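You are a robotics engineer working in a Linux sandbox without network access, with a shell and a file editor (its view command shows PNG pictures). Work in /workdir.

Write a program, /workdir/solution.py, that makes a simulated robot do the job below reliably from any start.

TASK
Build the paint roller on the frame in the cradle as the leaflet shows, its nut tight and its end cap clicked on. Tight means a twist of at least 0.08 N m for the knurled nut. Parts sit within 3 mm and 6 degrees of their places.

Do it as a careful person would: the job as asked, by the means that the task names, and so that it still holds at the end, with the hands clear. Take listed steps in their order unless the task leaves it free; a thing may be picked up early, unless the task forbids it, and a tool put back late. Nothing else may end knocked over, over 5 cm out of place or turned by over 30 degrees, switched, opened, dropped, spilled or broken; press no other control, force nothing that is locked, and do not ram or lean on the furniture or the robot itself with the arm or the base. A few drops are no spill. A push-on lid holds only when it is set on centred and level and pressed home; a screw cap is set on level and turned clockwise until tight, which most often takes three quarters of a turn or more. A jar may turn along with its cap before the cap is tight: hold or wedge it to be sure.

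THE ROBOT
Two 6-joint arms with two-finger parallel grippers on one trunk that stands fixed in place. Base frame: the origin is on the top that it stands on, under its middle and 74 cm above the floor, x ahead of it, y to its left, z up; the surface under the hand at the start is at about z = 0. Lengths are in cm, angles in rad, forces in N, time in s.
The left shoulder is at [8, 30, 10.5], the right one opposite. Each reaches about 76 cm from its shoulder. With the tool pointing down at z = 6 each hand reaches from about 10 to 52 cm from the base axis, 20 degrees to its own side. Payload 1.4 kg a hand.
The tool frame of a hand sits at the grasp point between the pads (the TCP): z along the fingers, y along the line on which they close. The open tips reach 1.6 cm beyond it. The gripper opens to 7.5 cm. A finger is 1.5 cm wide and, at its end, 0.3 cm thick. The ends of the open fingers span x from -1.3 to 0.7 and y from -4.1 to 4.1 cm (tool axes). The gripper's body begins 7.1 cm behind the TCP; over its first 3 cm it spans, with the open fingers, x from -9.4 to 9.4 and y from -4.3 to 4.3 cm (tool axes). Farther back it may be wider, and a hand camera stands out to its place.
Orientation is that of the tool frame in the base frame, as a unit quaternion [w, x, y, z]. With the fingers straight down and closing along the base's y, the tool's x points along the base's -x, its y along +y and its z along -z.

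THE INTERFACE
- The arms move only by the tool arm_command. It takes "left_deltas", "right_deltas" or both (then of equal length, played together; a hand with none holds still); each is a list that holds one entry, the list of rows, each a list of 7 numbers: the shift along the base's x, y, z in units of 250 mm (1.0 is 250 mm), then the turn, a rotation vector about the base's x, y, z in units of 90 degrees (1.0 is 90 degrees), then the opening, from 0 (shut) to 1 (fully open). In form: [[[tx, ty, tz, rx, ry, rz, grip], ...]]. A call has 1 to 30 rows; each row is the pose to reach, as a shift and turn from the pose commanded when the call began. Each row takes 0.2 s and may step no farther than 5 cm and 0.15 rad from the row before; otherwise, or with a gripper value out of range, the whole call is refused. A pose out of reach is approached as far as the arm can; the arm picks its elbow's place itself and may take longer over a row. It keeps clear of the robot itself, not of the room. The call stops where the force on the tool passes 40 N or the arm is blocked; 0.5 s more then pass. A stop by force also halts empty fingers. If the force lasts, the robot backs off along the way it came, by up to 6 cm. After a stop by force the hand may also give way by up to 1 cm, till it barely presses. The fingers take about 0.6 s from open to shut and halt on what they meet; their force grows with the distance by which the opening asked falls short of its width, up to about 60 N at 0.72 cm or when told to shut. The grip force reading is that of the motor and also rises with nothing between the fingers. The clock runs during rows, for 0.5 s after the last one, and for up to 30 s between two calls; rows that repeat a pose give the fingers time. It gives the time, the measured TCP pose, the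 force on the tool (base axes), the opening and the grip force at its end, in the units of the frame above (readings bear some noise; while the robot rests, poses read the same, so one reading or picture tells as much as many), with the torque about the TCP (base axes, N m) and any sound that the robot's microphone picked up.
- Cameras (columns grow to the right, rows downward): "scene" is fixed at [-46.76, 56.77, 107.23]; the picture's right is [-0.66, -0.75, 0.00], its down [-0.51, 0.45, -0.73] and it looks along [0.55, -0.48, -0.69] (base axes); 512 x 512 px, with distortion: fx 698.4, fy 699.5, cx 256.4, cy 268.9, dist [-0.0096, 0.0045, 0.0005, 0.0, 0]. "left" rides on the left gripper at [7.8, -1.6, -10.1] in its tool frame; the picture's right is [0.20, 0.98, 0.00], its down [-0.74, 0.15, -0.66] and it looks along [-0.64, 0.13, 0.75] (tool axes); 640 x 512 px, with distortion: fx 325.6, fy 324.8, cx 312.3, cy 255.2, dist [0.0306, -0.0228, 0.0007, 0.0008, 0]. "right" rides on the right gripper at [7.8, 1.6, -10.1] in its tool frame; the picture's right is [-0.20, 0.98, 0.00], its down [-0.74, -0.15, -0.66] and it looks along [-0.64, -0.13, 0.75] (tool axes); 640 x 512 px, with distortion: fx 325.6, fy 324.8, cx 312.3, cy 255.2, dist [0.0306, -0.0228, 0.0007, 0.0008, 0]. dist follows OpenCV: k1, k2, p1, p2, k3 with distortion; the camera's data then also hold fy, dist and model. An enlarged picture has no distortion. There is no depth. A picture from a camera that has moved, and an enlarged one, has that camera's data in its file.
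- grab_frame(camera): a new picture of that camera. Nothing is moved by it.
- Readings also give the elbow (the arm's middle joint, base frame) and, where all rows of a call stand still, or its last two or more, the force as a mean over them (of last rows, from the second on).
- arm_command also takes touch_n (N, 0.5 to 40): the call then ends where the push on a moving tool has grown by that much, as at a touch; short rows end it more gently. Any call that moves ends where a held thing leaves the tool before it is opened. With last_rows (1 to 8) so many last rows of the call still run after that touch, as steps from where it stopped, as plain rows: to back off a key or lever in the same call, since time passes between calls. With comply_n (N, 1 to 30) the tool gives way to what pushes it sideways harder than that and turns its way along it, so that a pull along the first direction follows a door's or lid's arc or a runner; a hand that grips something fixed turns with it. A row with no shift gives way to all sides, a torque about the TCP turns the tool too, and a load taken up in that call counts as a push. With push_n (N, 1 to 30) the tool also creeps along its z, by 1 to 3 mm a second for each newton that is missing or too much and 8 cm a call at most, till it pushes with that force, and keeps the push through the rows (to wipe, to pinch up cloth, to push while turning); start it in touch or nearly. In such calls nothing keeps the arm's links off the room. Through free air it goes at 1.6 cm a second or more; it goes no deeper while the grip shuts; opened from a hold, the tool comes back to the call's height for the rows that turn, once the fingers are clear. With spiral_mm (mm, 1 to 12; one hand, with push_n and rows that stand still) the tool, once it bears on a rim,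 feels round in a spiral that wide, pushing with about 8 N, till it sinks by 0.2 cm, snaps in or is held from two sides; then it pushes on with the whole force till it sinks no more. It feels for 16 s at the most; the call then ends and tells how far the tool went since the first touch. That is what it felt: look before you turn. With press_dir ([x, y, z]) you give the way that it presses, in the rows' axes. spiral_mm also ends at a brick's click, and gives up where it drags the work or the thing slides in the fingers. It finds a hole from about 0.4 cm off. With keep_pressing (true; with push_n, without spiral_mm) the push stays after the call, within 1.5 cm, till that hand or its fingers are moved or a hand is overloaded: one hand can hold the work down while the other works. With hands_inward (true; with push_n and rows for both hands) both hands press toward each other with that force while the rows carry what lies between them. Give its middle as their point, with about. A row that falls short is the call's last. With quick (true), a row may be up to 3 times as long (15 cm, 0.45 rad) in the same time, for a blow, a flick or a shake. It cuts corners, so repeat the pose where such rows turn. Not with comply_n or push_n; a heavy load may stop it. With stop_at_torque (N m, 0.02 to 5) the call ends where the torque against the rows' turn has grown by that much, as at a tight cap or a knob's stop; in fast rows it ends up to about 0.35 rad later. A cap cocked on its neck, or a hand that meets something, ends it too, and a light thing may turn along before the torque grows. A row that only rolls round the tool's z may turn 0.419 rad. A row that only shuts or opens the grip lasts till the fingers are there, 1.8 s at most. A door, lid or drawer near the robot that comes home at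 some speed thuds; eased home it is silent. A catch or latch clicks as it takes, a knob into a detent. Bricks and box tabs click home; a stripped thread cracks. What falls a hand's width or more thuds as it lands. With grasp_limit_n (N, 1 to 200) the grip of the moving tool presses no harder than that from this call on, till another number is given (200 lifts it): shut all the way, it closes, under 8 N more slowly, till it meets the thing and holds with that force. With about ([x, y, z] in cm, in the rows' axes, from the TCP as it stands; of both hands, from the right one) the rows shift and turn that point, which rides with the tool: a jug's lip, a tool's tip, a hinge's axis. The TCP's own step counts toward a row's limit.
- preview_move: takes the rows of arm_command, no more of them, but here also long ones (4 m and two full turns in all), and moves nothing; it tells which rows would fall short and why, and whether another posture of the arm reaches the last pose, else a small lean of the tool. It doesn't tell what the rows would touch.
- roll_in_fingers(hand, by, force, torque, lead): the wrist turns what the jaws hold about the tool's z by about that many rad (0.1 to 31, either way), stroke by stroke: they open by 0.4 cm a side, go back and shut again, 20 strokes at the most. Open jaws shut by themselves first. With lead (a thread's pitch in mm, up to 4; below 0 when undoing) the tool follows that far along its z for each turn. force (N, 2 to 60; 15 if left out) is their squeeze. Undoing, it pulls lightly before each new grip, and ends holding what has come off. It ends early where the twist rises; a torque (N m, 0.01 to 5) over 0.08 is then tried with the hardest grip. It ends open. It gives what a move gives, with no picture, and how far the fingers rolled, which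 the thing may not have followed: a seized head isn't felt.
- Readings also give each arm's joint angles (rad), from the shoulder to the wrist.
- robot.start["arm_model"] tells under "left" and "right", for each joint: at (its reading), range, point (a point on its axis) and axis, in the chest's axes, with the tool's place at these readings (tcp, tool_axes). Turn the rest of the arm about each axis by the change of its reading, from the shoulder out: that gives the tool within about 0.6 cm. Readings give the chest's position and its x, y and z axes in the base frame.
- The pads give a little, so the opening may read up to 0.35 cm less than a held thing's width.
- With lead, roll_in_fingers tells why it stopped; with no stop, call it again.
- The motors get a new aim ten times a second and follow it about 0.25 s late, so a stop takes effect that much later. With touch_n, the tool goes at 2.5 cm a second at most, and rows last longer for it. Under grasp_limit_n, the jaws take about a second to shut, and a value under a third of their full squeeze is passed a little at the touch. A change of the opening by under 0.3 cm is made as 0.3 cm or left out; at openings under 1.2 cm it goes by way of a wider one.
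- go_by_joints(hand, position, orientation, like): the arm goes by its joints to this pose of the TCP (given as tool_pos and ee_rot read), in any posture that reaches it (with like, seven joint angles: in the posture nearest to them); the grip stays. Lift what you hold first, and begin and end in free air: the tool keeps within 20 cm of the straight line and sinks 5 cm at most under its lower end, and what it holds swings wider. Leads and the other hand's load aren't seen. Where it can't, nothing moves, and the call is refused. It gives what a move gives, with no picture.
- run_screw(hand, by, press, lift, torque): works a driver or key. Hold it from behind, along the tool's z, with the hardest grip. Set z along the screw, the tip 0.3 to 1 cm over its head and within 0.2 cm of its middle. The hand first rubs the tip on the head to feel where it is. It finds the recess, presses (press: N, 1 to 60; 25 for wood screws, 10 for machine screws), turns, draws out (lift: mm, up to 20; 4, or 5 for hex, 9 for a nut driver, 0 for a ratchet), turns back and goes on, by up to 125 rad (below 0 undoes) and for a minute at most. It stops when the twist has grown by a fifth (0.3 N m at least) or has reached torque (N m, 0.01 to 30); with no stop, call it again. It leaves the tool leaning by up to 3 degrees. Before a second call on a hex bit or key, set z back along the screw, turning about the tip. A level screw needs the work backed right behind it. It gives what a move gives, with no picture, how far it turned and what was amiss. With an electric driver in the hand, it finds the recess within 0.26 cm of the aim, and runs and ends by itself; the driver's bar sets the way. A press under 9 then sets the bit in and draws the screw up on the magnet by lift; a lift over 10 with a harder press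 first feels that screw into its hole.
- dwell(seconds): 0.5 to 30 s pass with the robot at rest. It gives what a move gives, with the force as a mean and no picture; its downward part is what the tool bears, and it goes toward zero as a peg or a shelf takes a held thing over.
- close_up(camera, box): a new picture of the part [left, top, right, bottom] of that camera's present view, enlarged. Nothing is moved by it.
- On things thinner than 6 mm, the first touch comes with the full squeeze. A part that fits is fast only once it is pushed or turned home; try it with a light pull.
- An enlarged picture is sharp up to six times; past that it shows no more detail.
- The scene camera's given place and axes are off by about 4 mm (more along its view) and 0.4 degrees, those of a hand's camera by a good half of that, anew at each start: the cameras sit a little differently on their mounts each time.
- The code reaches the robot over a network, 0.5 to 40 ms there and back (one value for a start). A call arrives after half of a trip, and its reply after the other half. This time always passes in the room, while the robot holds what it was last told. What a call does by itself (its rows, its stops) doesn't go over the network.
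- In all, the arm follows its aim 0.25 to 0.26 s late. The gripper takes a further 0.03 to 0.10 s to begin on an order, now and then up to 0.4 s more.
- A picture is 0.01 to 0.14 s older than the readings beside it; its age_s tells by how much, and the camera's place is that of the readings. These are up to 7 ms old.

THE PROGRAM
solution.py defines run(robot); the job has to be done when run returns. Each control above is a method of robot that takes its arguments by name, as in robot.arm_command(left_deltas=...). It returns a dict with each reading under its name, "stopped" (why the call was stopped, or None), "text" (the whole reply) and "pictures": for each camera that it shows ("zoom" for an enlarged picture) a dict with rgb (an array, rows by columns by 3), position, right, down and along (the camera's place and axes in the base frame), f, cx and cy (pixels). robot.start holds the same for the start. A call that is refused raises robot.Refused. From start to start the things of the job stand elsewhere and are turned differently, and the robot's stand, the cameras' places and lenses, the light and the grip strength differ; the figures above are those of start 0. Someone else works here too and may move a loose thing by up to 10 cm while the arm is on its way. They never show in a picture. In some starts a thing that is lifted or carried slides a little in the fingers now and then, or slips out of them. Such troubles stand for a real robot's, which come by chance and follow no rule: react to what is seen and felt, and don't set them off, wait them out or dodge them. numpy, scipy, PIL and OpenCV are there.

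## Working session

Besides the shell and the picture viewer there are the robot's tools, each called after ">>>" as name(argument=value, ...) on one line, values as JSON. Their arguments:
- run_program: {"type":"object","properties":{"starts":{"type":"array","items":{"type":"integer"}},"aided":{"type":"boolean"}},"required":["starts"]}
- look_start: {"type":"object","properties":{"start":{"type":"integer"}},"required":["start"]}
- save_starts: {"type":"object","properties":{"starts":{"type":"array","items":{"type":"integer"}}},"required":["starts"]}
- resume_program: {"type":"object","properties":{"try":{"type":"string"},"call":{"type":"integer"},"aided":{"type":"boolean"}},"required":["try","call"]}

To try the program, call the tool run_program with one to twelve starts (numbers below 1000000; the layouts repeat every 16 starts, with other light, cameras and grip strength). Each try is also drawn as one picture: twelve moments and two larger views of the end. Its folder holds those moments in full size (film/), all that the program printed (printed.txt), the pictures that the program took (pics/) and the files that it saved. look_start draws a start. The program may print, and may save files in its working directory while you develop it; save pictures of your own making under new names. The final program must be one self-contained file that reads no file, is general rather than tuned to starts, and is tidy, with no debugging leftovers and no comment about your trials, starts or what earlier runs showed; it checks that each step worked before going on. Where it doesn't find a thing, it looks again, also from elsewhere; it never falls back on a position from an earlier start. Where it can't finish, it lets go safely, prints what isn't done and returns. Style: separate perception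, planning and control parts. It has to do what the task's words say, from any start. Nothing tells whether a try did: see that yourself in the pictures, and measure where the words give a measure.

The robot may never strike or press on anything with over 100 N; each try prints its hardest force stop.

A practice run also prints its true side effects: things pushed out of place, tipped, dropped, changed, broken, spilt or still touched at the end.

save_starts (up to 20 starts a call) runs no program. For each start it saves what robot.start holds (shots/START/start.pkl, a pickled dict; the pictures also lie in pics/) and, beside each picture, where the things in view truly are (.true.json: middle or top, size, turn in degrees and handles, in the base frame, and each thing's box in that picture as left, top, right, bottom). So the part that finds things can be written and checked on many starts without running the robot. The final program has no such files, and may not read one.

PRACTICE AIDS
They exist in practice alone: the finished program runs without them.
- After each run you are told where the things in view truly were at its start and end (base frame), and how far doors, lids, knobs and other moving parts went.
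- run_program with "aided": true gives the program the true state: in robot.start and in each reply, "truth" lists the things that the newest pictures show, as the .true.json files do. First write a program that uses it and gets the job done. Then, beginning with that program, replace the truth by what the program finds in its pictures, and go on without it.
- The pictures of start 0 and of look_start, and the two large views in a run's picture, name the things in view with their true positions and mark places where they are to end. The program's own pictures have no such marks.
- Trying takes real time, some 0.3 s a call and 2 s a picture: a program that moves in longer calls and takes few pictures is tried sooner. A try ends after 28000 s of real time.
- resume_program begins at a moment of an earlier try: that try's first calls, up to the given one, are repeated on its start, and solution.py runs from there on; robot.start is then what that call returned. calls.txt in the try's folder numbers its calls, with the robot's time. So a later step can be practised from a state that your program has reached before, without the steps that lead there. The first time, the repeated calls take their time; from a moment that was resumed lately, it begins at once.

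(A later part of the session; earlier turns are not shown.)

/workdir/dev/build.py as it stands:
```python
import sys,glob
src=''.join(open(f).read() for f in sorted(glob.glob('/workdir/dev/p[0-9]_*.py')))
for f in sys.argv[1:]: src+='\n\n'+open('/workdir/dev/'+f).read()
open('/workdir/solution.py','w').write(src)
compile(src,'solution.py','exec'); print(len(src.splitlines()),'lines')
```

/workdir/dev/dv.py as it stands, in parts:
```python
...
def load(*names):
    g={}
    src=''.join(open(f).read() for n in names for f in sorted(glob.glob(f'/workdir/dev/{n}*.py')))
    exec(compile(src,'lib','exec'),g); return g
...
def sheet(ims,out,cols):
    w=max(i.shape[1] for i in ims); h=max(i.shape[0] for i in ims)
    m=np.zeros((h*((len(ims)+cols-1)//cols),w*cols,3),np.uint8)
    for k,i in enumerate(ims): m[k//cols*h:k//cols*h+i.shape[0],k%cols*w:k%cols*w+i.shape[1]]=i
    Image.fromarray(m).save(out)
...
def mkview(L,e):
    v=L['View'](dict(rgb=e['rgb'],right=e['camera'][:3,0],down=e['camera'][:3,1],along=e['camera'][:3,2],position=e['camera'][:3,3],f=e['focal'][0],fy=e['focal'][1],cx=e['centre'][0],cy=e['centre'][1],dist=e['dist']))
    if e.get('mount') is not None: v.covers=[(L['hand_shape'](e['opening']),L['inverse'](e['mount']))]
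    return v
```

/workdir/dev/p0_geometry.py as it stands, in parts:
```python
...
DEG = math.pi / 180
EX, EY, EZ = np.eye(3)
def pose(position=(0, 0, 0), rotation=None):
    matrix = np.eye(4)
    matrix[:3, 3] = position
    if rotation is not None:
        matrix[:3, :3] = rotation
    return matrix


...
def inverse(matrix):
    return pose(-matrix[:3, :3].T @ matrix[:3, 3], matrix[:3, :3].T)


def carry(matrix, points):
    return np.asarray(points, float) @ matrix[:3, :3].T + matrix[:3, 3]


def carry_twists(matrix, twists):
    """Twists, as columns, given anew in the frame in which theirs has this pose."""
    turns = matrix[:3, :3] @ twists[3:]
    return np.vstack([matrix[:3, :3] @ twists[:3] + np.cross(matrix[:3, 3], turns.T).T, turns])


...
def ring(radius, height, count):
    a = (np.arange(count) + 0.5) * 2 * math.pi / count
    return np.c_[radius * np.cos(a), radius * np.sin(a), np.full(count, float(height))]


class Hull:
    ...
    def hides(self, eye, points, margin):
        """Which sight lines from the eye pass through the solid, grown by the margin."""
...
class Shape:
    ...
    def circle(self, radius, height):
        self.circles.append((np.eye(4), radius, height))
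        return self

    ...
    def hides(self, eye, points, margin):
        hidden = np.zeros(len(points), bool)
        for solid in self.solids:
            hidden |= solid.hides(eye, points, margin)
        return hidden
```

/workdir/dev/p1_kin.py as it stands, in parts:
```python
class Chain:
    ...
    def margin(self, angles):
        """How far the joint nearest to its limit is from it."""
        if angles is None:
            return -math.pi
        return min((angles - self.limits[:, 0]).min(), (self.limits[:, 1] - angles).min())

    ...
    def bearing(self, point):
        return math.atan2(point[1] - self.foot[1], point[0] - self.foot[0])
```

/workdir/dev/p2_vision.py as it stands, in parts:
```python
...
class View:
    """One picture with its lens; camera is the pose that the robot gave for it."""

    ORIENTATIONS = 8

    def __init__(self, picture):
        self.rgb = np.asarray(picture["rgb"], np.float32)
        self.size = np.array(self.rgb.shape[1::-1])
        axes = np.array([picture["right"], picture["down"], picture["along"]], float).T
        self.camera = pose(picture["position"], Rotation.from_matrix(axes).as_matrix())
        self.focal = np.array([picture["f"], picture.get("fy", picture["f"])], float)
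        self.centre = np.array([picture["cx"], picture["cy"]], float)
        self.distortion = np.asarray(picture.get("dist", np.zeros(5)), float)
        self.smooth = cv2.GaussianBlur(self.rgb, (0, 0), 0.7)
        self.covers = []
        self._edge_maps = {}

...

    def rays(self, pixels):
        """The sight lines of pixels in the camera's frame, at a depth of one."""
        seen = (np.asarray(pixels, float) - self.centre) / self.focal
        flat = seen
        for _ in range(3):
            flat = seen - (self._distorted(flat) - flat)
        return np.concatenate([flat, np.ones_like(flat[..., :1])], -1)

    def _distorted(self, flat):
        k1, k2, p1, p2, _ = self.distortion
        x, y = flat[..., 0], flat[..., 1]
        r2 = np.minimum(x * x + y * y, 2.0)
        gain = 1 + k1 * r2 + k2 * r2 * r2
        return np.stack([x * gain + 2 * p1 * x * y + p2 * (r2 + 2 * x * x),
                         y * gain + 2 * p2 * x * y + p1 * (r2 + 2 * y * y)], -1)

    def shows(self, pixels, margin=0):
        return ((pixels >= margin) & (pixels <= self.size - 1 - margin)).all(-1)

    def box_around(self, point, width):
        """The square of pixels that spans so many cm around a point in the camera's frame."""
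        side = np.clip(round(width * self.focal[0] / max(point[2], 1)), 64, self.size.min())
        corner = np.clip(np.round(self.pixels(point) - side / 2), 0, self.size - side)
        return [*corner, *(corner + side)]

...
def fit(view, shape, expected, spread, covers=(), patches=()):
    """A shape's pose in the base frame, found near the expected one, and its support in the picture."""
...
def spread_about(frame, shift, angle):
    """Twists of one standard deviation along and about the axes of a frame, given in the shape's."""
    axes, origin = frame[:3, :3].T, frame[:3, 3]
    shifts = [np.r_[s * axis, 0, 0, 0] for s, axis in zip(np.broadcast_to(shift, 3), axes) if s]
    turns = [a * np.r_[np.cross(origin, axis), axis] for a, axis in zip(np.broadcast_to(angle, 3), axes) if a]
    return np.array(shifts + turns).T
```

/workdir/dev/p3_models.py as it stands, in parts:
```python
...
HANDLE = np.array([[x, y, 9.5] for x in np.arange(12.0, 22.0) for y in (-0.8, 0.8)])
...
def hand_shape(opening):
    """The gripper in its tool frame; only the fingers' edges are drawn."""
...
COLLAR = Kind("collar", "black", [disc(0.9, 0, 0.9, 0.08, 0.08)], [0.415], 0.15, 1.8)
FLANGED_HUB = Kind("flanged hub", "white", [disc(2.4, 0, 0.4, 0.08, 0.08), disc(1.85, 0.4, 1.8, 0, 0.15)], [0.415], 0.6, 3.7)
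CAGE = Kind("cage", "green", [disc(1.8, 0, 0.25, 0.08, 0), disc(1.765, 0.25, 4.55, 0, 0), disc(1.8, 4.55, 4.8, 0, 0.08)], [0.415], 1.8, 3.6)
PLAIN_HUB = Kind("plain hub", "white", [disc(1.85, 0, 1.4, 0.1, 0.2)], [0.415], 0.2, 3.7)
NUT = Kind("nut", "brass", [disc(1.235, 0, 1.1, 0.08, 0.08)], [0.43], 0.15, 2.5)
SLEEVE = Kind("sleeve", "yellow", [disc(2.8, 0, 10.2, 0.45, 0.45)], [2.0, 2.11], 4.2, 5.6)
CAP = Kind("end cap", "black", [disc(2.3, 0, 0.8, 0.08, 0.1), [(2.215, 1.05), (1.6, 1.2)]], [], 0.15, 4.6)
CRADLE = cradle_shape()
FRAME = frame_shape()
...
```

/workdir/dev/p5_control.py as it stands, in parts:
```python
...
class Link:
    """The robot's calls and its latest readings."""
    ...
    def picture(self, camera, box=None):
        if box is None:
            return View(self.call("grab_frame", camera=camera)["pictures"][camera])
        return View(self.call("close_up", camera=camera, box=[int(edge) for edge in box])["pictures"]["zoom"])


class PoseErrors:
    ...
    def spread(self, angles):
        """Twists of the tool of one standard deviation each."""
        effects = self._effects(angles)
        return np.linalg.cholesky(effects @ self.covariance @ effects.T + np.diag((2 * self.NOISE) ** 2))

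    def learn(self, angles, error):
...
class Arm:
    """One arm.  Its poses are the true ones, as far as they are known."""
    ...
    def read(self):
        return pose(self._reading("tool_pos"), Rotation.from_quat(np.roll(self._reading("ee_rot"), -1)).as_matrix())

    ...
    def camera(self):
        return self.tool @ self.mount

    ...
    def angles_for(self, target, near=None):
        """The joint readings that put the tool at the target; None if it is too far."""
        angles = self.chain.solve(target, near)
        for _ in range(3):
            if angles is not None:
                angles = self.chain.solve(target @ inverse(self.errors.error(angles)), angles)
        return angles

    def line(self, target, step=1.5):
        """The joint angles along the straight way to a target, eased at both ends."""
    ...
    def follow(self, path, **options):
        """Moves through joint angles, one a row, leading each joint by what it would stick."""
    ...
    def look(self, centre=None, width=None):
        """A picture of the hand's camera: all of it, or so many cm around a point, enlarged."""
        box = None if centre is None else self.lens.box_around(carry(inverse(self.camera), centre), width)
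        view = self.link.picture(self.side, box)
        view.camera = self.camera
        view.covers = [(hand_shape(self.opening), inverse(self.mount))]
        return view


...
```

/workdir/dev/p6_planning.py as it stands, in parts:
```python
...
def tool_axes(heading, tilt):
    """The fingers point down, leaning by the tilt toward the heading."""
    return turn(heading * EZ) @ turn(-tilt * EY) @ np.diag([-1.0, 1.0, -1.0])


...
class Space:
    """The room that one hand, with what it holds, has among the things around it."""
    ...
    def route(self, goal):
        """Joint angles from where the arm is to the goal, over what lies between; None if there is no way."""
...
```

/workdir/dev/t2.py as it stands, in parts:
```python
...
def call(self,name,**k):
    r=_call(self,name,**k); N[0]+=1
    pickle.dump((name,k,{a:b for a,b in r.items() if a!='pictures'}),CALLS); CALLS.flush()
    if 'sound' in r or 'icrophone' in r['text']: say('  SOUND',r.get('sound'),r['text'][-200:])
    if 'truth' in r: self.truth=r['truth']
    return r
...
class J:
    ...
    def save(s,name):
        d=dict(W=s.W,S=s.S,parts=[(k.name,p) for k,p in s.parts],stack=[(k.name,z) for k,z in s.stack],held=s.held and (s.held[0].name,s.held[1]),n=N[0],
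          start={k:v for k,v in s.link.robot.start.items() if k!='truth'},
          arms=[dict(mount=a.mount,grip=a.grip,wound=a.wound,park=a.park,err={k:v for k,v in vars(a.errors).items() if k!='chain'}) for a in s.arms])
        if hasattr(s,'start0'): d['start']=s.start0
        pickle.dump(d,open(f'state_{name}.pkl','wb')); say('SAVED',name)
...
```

View /tmp/a.png

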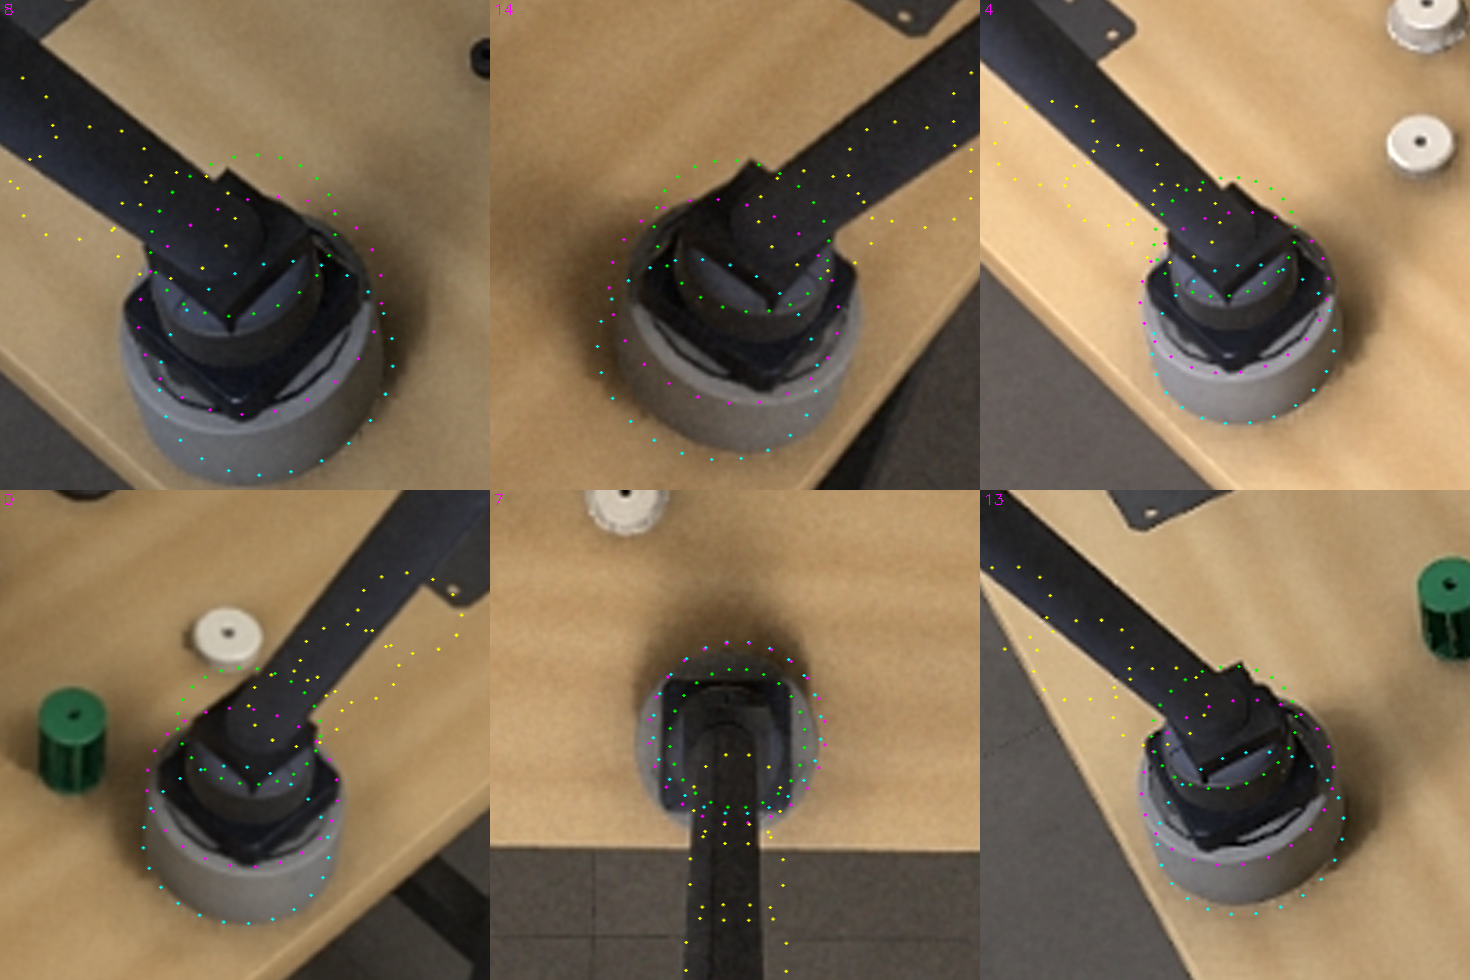

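```bash
cd /workdir; cat > dev/collect.py <<'E'
import pickle
def run(robot):
    link=Link(robot); arms=[Arm(link,h) for h in('left','right')]; log=[]
    def snap(cam,box=None):
        r=link.call('grab_frame',camera=cam) if box is None else link.call('close_up',camera=cam,box=[int(x) for x in box])
        log.append(dict(cam=cam,box=box,pic=r['pictures']['zoom' if box is not None else cam],reading={k:v for k,v in link.reading.items() if k not in('pictures','arm_model')}))
    sc=View(robot.start['pictures']['scene']); box=sc.box_around(carry(inverse(sc.camera),[28,0,3]),72)
    snap('scene',box)
    for arm,sg in zip(arms,(1,-1)):
        arm.follow(Space(arm,np.array([[0,0,0.]]),7.5).route(arm.angles_for(pose([22,sg*26,21],tool_axes(arm.chain.bearing([22,sg*26])-sg*.7,30*DEG))))); snap(arm.side)
    snap('scene',box)
    for arm,sg in zip(arms,(1,-1)):
        for p,tilt,dy in (([16,sg*14,21],28,0),([22,sg*7,22],22,-.3),([34,sg*12,20],19,.6),([36,sg*22,20],19,0.1),([22,sg*26,21],30,.7)):
            q=arm.angles_for(pose(p,tool_axes(arm.chain.bearing(p)-sg*dy,tilt*DEG)))
            arm.follow(Space(arm,np.array([[0,0,0.]]),7.5).route(q))
            if 'out of reach' in link.reading['text'] or arm.chain.margin(q)<2*DEG: print(p,arm.chain.margin(q)/DEG,[l for l in link.reading['text'].split('\n') if 'reach' in l])
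            if p[1]!=sg*26: snap(arm.side)
    pickle.dump((dict(robot.start),log),open('log.pkl','wb'))
E
python3 dev/build.py collect.py
```

```text
807 lines
```

>>> run_program(starts=[16,17,18,19,20,21,22,23], aided=true)

```text
start 16: the program ran to its end; ended at 31 s after 24 calls; force stops 0; side effects: none; picture: runs/020_start16/film.png
truly, at the start (base frame, cm): spindle collar middle [19.7, 16.4, 0.5], turned 11.0 degrees; spindle collar middle [36.9, 7.0, 0.5], turned 168.0 degrees; flanged roller hub middle [41.7, -11.3, 0.9], turned -9.0 degrees; roller cage middle [9.2, 3.6, 2.4], turned -167.0 degrees; plain roller hub middle [9.5, -8.4, 0.7], turned 111.0 degrees; roller sleeve middle [26.9, 20.6, 5.1], turned -8.0 degrees; knurled nut middle [20.1, 9.8, 0.6], turned -65.0 degrees; roller end cap middle [24.4, -11.2, 0.6], turned -60.0 degrees; folded teal t-shirt middle [33.7, 42.5, 3.1], turned -89.0 degrees; folded teal t-shirt middle [34.0, 42.9, 1.0], turned -91.0 degrees; roller frame middle [36.2, 1.0, 9.3], turned 0.0 degrees; leaflet middle [64.0, 3.4, 13.3], turned -87.0 degrees
truly, at the end (base frame, cm): spindle collar middle [19.7, 16.4, 0.5], turned 11.0 degrees; spindle collar middle [36.9, 7.0, 0.5], turned 168.0 degrees; flanged roller hub middle [41.7, -11.3, 0.9], turned -9.0 degrees; roller cage middle [9.2, 3.6, 2.4], turned -167.0 degrees; plain roller hub middle [9.5, -8.4, 0.7], turned 111.0 degrees; roller sleeve middle [26.9, 20.6, 5.1], turned -8.0 degrees; knurled nut middle [20.1, 9.8, 0.6], turned -65.0 degrees; roller end cap middle [24.4, -11.2, 0.6], turned -60.0 degrees; folded teal t-shirt middle [33.7, 42.5, 3.1], turned -89.0 degrees; folded teal t-shirt middle [34.0, 42.9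, 1.0], turned -91.0 degrees; roller frame middle [36.2, 1.0, 9.3], turned 0.0 degrees

start 17: the program ran to its end; ended at 31 s after 24 calls; force stops 0; side effects: none; picture: runs/020_start17/film.png
truly, at the start (base frame, cm): spindle collar middle [8.2, -4.4, 0.5], turned -146.0 degrees; spindle collar middle [39.2, 12.6, 0.5], turned -161.0 degrees; flanged roller hub middle [29.8, 25.8, 0.9], turned -176.0 degrees; roller cage middle [24.9, 9.2, 2.4], turned -161.0 degrees; plain roller hub middle [31.9, 10.6, 0.7], turned 46.0 degrees; roller sleeve middle [16.4, 23.2, 5.1], turned 66.0 degrees; knurled nut middle [35.9, -13.7, 0.6], turned -34.0 degrees; roller end cap middle [10.4, 5.0, 0.6], turned 34.0 degrees; folded teal t-shirt middle [33.7, 42.5, 3.1], turned -89.0 degrees; folded teal t-shirt middle [34.0, 42.9, 1.0], turned -91.0 degrees; roller frame middle [36.2, 1.0, 9.3], turned 0.0 degrees; leaflet middle [65.1, -1.1, 13.3], turned -92.0 degrees
truly, at the end (base frame, cm): spindle collar middle [8.2, -4.4, 0.5], turned -146.0 degrees; spindle collar middle [39.2, 12.6, 0.5], turned -161.0 degrees; flanged roller hub middle [29.8, 25.8, 0.9], turned -176.0 degrees; roller cage middle [24.9, 9.2, 2.4], turned -161.0 degrees; plain roller hub middle [31.9, 10.6, 0.7], turned 46.0 degrees; roller sleeve middle [16.4, 23.2, 5.1], turned 66.0 degrees; knurled nut middle [35.9, -13.7, 0.6], turned -34.0 degrees; roller end cap middle [10.4, 5.0, 0.6], turned 34.0 degrees; folded teal t-shirt middle [33.7, 42.5, 3.1], turned -89.0 degrees; folded teal t-shirt middle [34.0, 42.9, 1.0], turned -91.0 degrees; roller frame middle [36.2, 1.0, 9.3], turned 0.0 degrees

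start 18: the program ran to its end; ended at 31 s after 24 calls; force stops 0; side effects: none; picture: runs/020_start18/film.png
truly, at the start (base frame, cm): spindle collar middle [19.5, -6.2, 0.5], turned -13.0 degrees; spindle collar middle [15.6, 21.5, 0.5], turned -89.0 degrees; flanged roller hub middle [37.1, -12.5, 0.9], turned -171.0 degrees; roller cage middle [31.8, 10.2, 2.4], turned -46.0 degrees; plain roller hub middle [28.6, -7.3, 0.7], turned 63.0 degrees; roller sleeve middle [12.0, -5.7, 5.1], turned -65.0 degrees; knurled nut middle [9.8, -16.7, 0.6], turned 90.0 degrees; roller end cap middle [40.1, -25.9, 0.6], turned 158.0 degrees; folded teal t-shirt middle [28.7, 42.5, 3.1], turned -89.0 degrees; folded teal t-shirt middle [29.0, 42.9, 1.0], turned -91.0 degrees; leaflet middle [57.2, 5.7, 13.3], turned -99.0 degrees; roller frame middle [31.2, 1.0, 9.3], turned 0.0 degrees
truly, at the end (base frame, cm): spindle collar middle [19.5, -6.2, 0.5], turned -13.0 degrees; spindle collar middle [15.6, 21.5, 0.5], turned -89.0 degrees; flanged roller hub middle [37.1, -12.5, 0.9], turned -171.0 degrees; roller cage middle [31.8, 10.2, 2.4], turned -46.0 degrees; plain roller hub middle [28.6, -7.3, 0.7], turned 63.0 degrees; roller sleeve middle [12.0, -5.7, 5.1], turned -65.0 degrees; roller end cap middle [40.1, -25.9, 0.6], turned 158.0 degrees; folded teal t-shirt middle [28.7, 42.5, 3.1], turned -89.0 degrees; folded teal t-shirt middle [29.0, 42.9, 1.0], turned -91.0 degrees; roller frame middle [31.2, 1.0, 9.3], turned 0.0 degrees; leaflet middle [57.2, 5.7, 13.3], turned -99.0 degrees

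start 19: the program ran to its end; ended at 30 s after 24 calls; force stops 0; side effects: none; picture: runs/020_start19/film.png
truly, at the start (base frame, cm): spindle collar middle [17.2, -17.7, 0.5], turned -145.0 degrees; spindle collar middle [35.8, -27.3, 0.5], turned 156.0 degrees; flanged roller hub middle [34.6, 12.5, 0.9], turned 170.0 degrees; roller cage middle [26.7, 10.8, 2.4], turned 108.0 degrees; plain roller hub middle [13.4, -7.9, 0.7], turned 57.0 degrees; roller sleeve middle [14.6, 11.2, 5.1], turned -55.0 degrees; knurled nut middle [43.1, -6.7, 0.6], turned -145.0 degrees; roller end cap middle [33.0, -17.1, 0.6], turned -171.0 degrees; folded teal t-shirt middle [33.7, 42.5, 3.1], turned -89.0 degrees; folded teal t-shirt middle [34.0, 42.9, 1.0], turned -91.0 degrees; roller frame middle [36.2, 1.0, 9.3], turned 0.0 degrees; leaflet middle [61.8, -4.5, 13.3], turned -85.0 degrees
truly, at the end (base frame, cm): spindle collar middle [17.2, -17.7, 0.5], turned -145.0 degrees; spindle collar middle [35.8, -27.3, 0.5], turned 156.0 degrees; flanged roller hub middle [34.6, 12.5, 0.9], turned 170.0 degrees; roller cage middle [26.7, 10.8, 2.4], turned 108.0 degrees; plain roller hub middle [13.4, -7.9, 0.7], turned 57.0 degrees; roller sleeve middle [14.6, 11.2, 5.1], turned -55.0 degrees; knurled nut middle [43.1, -6.7, 0.6], turned -145.0 degrees; roller end cap middle [33.0, -17.1, 0.6], turned -171.0 degrees; folded teal t-shirt middle [33.7, 42.5, 3.1], turned -89.0 degrees; folded teal t-shirt middle [34.0, 42.9, 1.0], turned -91.0 degrees; roller frame middle [36.2, 1.0, 9.3], turned 0.0 degrees

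start 20: the program ran to its end; ended at 31 s after 24 calls; force stops 0; side effects: none; picture: runs/020_start20/film.png
truly, at the start (base frame, cm): spindle collar middle [31.4, -29.5, 0.5], turned 174.0 degrees; flanged roller hub middle [21.5, 8.5, 0.9], turned -33.0 degrees; roller cage middle [44.7, 14.8, 2.4], turned 128.0 degrees; plain roller hub middle [14.6, 2.0, 0.7], turned 83.0 degrees; roller sleeve middle [30.3, 10.9, 5.1], turned 38.0 degrees; knurled nut middle [24.9, -15.8, 0.6], turned 168.0 degrees; roller end cap middle [19.5, -28.0, 0.6], turned -55.0 degrees; folded teal t-shirt middle [33.7, 42.5, 3.1], turned -89.0 degrees; folded teal t-shirt middle [34.0, 42.9, 1.0], turned -91.0 degrees; roller frame middle [36.2, 1.0, 9.3], turned 0.0 degrees; leaflet middle [63.6, -11.7, 13.3], turned -95.0 degrees
truly, at the end (base frame, cm): spindle collar middle [23.9, 19.8, 0.5], turned -67.0 degrees; spindle collar middle [31.4, -29.5, 0.5], turned 174.0 degrees; flanged roller hub middle [21.5, 8.5, 0.9], turned -33.0 degrees; roller cage middle [44.7, 14.8, 2.4], turned 128.0 degrees; plain roller hub middle [14.6, 2.0, 0.7], turned 83.0 degrees; roller sleeve middle [30.3, 10.9, 5.1], turned 38.0 degrees; knurled nut middle [24.9, -15.8, 0.6], turned 168.0 degrees; roller end cap middle [19.5, -28.0, 0.6], turned -55.0 degrees; folded teal t-shirt middle [33.7, 42.5, 3.1], turned -89.0 degrees; folded teal t-shirt middle [34.0, 42.9, 1.0], turned -91.0 degrees; roller frame middle [36.2, 1.0, 9.3], turned 0.0 degrees; leaflet middle [63.6, -11.7, 13.3], turned -95.0 degrees

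start 21: the program ran to its end; ended at 31 s after 24 calls; force stops 0; side effects: none; picture: runs/020_start21/film.png
truly, at the start (base frame, cm): spindle collar middle [35.6, 21.5, 0.5], turned 178.0 degrees; spindle collar middle [25.4, -14.9, 0.5], turned 24.0 degrees; flanged roller hub middle [14.3, 5.1, 0.9], turned 94.0 degrees; roller cage middle [38.0, -8.1, 2.4], turned -126.0 degrees; plain roller hub middle [41.8, 8.6, 0.7], turned 79.0 degrees; roller sleeve middle [23.4, 25.0, 5.1], turned -125.0 degrees; knurled nut middle [23.1, 15.0, 0.6], turned -136.0 degrees; roller end cap middle [41.1, -23.6, 0.6], turned -142.0 degrees; folded teal t-shirt middle [33.7, 42.5, 3.1], turned -89.0 degrees; folded teal t-shirt middle [34.0, 42.9, 1.0], turned -91.0 degrees; roller frame middle [36.2, 1.0, 9.3], turned 0.0 degrees; leaflet middle [64.3, 2.0, 13.3], turned -95.0 degrees
truly, at the end (base frame, cm): spindle collar middle [35.6, 21.5, 0.5], turned 178.0 degrees; spindle collar middle [25.4, -14.9, 0.5], turned 24.0 degrees; flanged roller hub middle [14.3, 5.1, 0.9], turned 94.0 degrees; roller cage middle [38.0, -8.1, 2.4], turned -126.0 degrees; plain roller hub middle [41.8, 8.6, 0.7], turned 79.0 degrees; roller sleeve middle [23.4, 25.0, 5.1], turned -125.0 degrees; knurled nut middle [23.1, 15.0, 0.6], turned -136.0 degrees; roller end cap middle [41.1, -23.6, 0.6], turned -142.0 degrees; folded teal t-shirt middle [33.7, 42.5, 3.1], turned -89.0 degrees; folded teal t-shirt middle [34.0, 42.9, 1.0], turned -91.0 degrees; roller frame middle [36.2, 1.0, 9.3], turned 0.0 degrees

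start 22: the program ran to its end; ended at 31 s after 24 calls; force stops 0; side effects: none; picture: runs/020_start22/film.png
truly, at the start (base frame, cm): spindle collar middle [45.5, 18.4, 0.5], turned 112.0 degrees; spindle collar middle [35.2, -8.8, 0.5], turned -16.0 degrees; flanged roller hub middle [32.1, 15.5, 0.9], turned -28.0 degrees; roller cage middle [25.6, 26.0, 2.4], turned 91.0 degrees; plain roller hub middle [28.1, -20.6, 0.7], turned -114.0 degrees; roller sleeve middle [16.6, 23.8, 5.1], turned -37.0 degrees; knurled nut middle [41.8, -8.9, 0.6], turned -172.0 degrees; roller end cap middle [14.9, 5.2, 0.6], turned -66.0 degrees; folded teal t-shirt middle [33.7, 42.5, 3.1], turned -89.0 degrees; folded teal t-shirt middle [34.0, 42.9, 1.0], turned -91.0 degrees; roller frame middle [36.2, 1.0, 9.3], turned 0.0 degrees; leaflet middle [64.1, -4.1, 13.3], turned -85.0 degrees
truly, at the end (base frame, cm): spindle collar middle [45.5, 18.4, 0.5], turned 112.0 degrees; spindle collar middle [35.2, -8.8, 0.5], turned -16.0 degrees; flanged roller hub middle [32.1, 15.5, 0.9], turned -28.0 degrees; roller cage middle [25.6, 26.0, 2.4], turned 91.0 degrees; plain roller hub middle [28.1, -20.6, 0.7], turned -114.0 degrees; roller sleeve middle [16.6, 23.8, 5.1], turned -37.0 degrees; knurled nut middle [41.8, -8.9, 0.6], turned -172.0 degrees; roller end cap middle [14.9, 5.2, 0.6], turned -66.0 degrees; folded teal t-shirt middle [33.7, 42.5, 3.1], turned -89.0 degrees; folded teal t-shirt middle [34.0, 42.9, 1.0], turned -91.0 degrees; roller frame middle [36.2, 1.0, 9.3], turned 0.0 degrees

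start 23: the program ran to its end; ended at 31 s after 24 calls; force stops 0; side effects: none; picture: runs/020_start23/film.png
truly, at the start (base frame, cm): spindle collar middle [38.5, -17.6, 0.5], turned -133.0 degrees; spindle collar middle [40.1, 10.5, 0.5], turned -13.0 degrees; flanged roller hub middle [13.8, 5.9, 0.9], turned -9.0 degrees; roller cage middle [19.9, -11.2, 2.4], turned -117.0 degrees; plain roller hub middle [39.6, -10.9, 0.7], turned -58.0 degrees; roller sleeve middle [17.9, 15.9, 5.1], turned 11.0 degrees; knurled nut middle [28.2, -11.7, 0.6], turned -8.0 degrees; roller end cap middle [29.1, -22.4, 0.6], turned 113.0 degrees; folded teal t-shirt middle [33.7, 42.5, 3.1], turned -89.0 degrees; folded teal t-shirt middle [34.0, 42.9, 1.0], turned -91.0 degrees; roller frame middle [36.2, 1.0, 9.3], turned 0.0 degrees; leaflet middle [63.4, 2.4, 13.3], turned -96.0 degrees
truly, at the end (base frame, cm): spindle collar middle [38.5, -17.6, 0.5], turned -133.0 degrees; spindle collar middle [40.1, 10.5, 0.5], turned -13.0 degrees; flanged roller hub middle [13.8, 5.9, 0.9], turned -9.0 degrees; roller cage middle [19.9, -11.2, 2.4], turned -117.0 degrees; plain roller hub middle [39.6, -10.9, 0.7], turned -58.0 degrees; roller sleeve middle [17.9, 15.9, 5.1], turned 11.0 degrees; knurled nut middle [28.2, -11.7, 0.6], turned -8.0 degrees; roller end cap middle [29.1, -22.4, 0.6], turned 113.0 degrees; folded teal t-shirt middle [33.7, 42.5, 3.1], turned -89.0 degrees; folded teal t-shirt middle [34.0, 42.9, 1.0], turned -91.0 degrees; roller frame middle [36.2, 1.0, 9.3], turned 0.0 degrees
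```

```bash
cd /workdir
cat runs/020_start*/printed.txt | head; python3 - <<'E'
import sys; sys.path.insert(0,'dev')
from dv import *
st,log=pickle.load(open('runs/020_start16/log.pkl','rb'))
sheet([cv2.resize(np.asarray(e['pic']['rgb'])[::(1 if e['cam']=='scene' else -1),::(1 if e['cam']=='scene' else -1)].astype(np.uint8),None,fx=.62,fy=.62,interpolation=cv2.INTER_AREA) for e in log],'/tmp/a.png',4)
E
```

```text
(no output)
```

View /tmp/a.png

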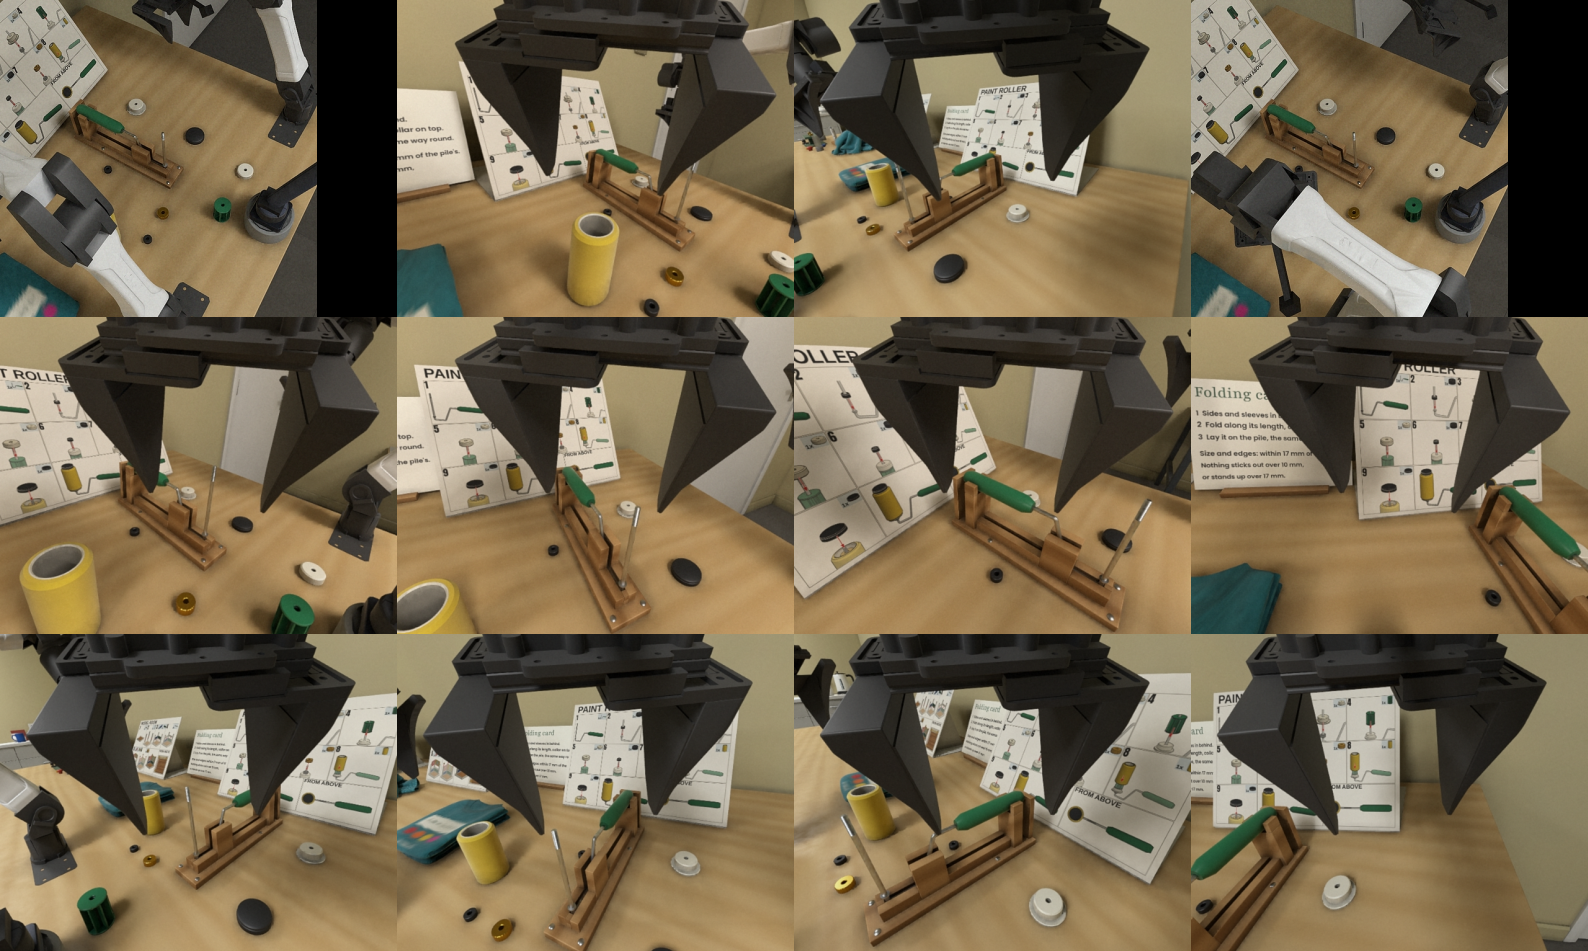

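```bash
cd /workdir; python3 - <<'E'
s=open('dev/p2_vision.py').read()
s=s.replace('''    """One picture with its lens; camera is the pose that the robot gave for it."""
''','''    """One picture with its lens.

    camera is its pose, and doubt holds twists of that of one standard deviation each.
    """
''')
s=s.replace('''        self.covers = []
''','''        self.doubt = np.diag([0.5, 0.5, 1.0, 0.5 * DEG, 0.5 * DEG, 0.5 * DEG])
        self.covers = []
''')
s=s.replace('''    def rays(self, pixels):
        """The sight lines of pixels in the camera's frame, at a depth of one."""
        seen = (np.asarray(pixels, float) - self.centre) / self.focal
        flat = seen
        for _ in range(3):
            flat = seen - (self._distorted(flat) - flat)
        return np.concatenate([flat, np.ones_like(flat[..., :1])], -1)
''','''    def sample(self, image, points):
        """The image's values at points of the base frame, and which of these are in the picture."""
        seen = carry(inverse(self.camera), points)
        pixels = self.pixels(seen)
        column, row = np.moveaxis(np.clip(np.round(pixels), 0, self.size - 1).astype(int), -1, 0)
        return image[row, column], self.shows(pixels) & (seen[..., 2] > 2)

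    def uncovered(self, points, covers, margin):
        """Which points of the base frame neither the view's own covers nor the given ones hide."""
        free = np.ones(len(points), bool)
        for shape, placed in [*((shape, self.camera @ placed) for shape, placed in self.covers), *covers]:
            back = inverse(placed)
            free &= ~shape.hides(carry(back, self.camera[:3, 3]), carry(back, points), margin)
        return free
''')
open('dev/p2_vision.py','w').write(s)
s=open('dev/p5_control.py').read()
s=s.replace('''        view = self.link.picture(self.side, box)
        view.camera = self.camera
''','''        return self.own(self.link.picture(self.side, box))

    def own(self, view):
        view.camera = self.camera
        view.doubt = carry_twists(inverse(self.mount), self.errors.spread(self.angles))
''')
open('dev/p5_control.py','w').write(s)
E
cat > dev/p4_bench.py <<'E'


# ======================================================================================
# Perception: finding the cradle and the parts on the table
# ======================================================================================

def table_grid(step, xs=(4, 56), ys=(-37, 37)):
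    return np.stack(np.meshgrid(np.arange(*xs, step), np.arange(*ys, step), 0.0), -1).reshape(-1, 3)


def tints(view):
    points = table_grid(1.5, (10, 46), (-28, 28))
    colours, shown = view.sample(view.smooth, points)
    table = np.median(colours[shown & view.uncovered(points, [], 0.2)], axis=0)
    red, green, blue = np.log((view.smooth + 8) / (table + 8)).transpose(2, 0, 1)
    return red - green, blue - green, green
E
cat > dev/m2.py <<'E'
import sys; sys.path.insert(0,'/workdir/dev')
from dv import *
L=load('p0','p1','p2','p3','p4','p5'); globals().update(L)
NAMES={'spindle collar':COLLAR,'flanged roller hub':FLANGED_HUB,'roller cage':CAGE,'plain roller hub':PLAIN_HUB,'knurled nut':NUT,'roller sleeve':SLEEVE,'roller end cap':CAP}
def green(v):
    r,g,b=v.smooth.transpose(2,0,1)
    return cv2.GaussianBlur(((g>1.3*r+3)&(g>1.15*b)).astype(np.float32),(0,0),2)*0.15
out={}
for f in sorted(glob.glob('/workdir/runs/020_*/log.pkl')):
    st,log=pickle.load(open(f,'rb')); s=int(f.split('start')[1][:2])
    link=Link(type('R',(),dict(start=st))); arms={h:Arm(link,h) for h in('left','right')}
    tr={(t['name'],tuple(t['centre'])) for r in [st]+[e['reading'] for e in log] for t in r['truth']}
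    W=pose([[c for n,c in tr if 'frame' in n][0][0]-11.2,1,0]); views=[]; sups=[]
    for h,arm in arms.items():
        v=View(st['pictures'][h]); v.camera=np.eye(4)
        P,sup=fit(v,hand_shape(arm.opening),inverse(arm.mount),spread_about(arm.mount,.25,.15*DEG)); arm.mount=inverse(P); sups.append(sup)
    for e in log:
        link.reading.update(e['reading']); v=View(e['pic']); arm=arms.get(e['cam'])
        if arm: arm.own(v)
        P,sup=fit(v,CRADLE,W,carry_twists(inverse(W)@v.camera,v.doubt),[(FRAME,W)],[(HANDLE,green(v))]); sups.append(sup)
        c0=v.camera; v.camera=W@inverse(P)@v.camera
        if arm and sup>.5: arm.errors.learn(arm.angles,inverse(arm.read)@v.camera@inverse(arm.mount))
        views.append(dict(rgb=v.rgb.astype(np.uint8),camera=v.camera,camera0=c0,doubt=v.doubt,focal=v.focal,centre=v.centre,dist=v.distortion,mount=arm.mount if arm else None,opening=7.5,sup=sup))
    print(s,np.round(sups,2)); out[s]=(W,[(NAMES[n].name,c) for n,c in tr if n in NAMES],views)
pickle.dump(out,open('/tmp/survey.pkl','wb'))
E
time python3 dev/m2.py
```

```text
16 [0.99 0.98 0.84 0.87 0.92 0.81 0.83 0.74 0.8  0.83 0.94 0.83 0.9  0.93]
17 [0.98 0.98 0.89 0.88 0.87 0.9  0.83 0.75 0.82 0.81 0.91 0.82 0.88 0.94]
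18 [0.98 0.98 0.86 0.84 0.89 0.87 0.83 0.75 0.84 0.84 0.89 0.87 0.92 0.91]
19 [0.98 0.98 0.87 0.88 0.89 0.82 0.83 0.76 0.84 0.79 0.92 0.85 0.91 0.93]
20 [0.98 0.98 0.65 0.67 0.87 0.43 0.76 0.67 0.74 0.75 0.91 0.86 0.93 0.97]
21 [0.98 0.98 0.9  0.84 0.89 0.9  0.77 0.68 0.75 0.78 0.92 0.83 0.91 0.93]
22 [0.99 0.98 0.62 0.86 0.91 0.67 0.78 0.67 0.7  0.73 0.94 0.83 0.91 0.95]
23 [0.98 0.97 0.78 0.85 0.85 0.77 0.8  0.72 0.79 0.78 0.89 0.8  0.87 0.89]
real	0m42.589s
user	0m41.274s
sys	0m1.292s
```

```bash
cd /workdir; cat > dev/m3.py <<'E'
import sys; sys.path.insert(0,'/workdir/dev')
from dv import *
L=load('p0','p1','p2','p3','p4','p5'); globals().update(L)
K={k.name:k for k in L.values() if type(k).__name__=='Kind'}
D=pickle.load(open('/tmp/survey.pkl','rb'))
im=np.full((800,1500,3),255,np.uint8)
C={'black':(0,0,0),'white':(0,150,255),'green':(0,200,0),'brass':(255,0,0),'yellow':(220,200,0),'table':(255,150,255),'cradle':(120,60,0)}
def put(F,c):
    for w,k,l in F:
        cv2.circle(im,(int(500+w*300),int(250-k*300)),0,c,-1); cv2.circle(im,(int(1250+l*200),int(250-k*300)),0,c,-1)
for s,(W,parts,views) in D.items():
    for e in views[1:]:
        if e['mount'] is None: continue
        v=mkview(L,e); F=np.dstack(tints(v)); cov=[(CRADLE,W),(FRAME,W)]+[(K[n].shape,pose([*c[:2],0])) for n,c in parts]
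        def take(P,c,cov):
            f,sh=v.sample(F,P); put(f[sh&v.uncovered(P,cov,.3)],C[c])
        take(table_grid(3,(10,46),(-28,28))+.3*EZ+.1,'table',cov)
        take(carry(W,[[x,y,1] for x in (-2,2,6,10,14,18) for y in(-2,2)]),'cradle',cov[1:])
        for i,(n,c) in enumerate(parts):
            k=K[n]; take(np.vstack([ring(.7*k.radius,z*k.height,10) for z in(.15,.85)])+[*c[:2],0],k.colour,cov[:i+2]+cov[i+3:])
for x in np.arange(-1.5,.6,.25): cv2.line(im,(int(500+x*300),0),(int(500+x*300),900),(200,200,200)); cv2.putText(im,'%.2f'%x,(int(500+x*300),12),0,.4,(0,0,0))
for x in np.arange(-2,1.1,.5): cv2.line(im,(int(1250+x*200),0),(int(1250+x*200),900),(200,200,200)); cv2.putText(im,'%.1f'%x,(int(1250+x*200),12),0,.4,(0,0,0))
for y in np.arange(-2,.8,.25): cv2.line(im,(0,int(250-y*300)),(1500,int(250-y*300)),(220,220,220)); cv2.putText(im,'%.2f'%y,(0,int(250-y*300)),0,.4,(0,0,0))
Image.fromarray(im).save('/tmp/a.png')
E
python3 dev/m3.py
```

```text
(no output)
```

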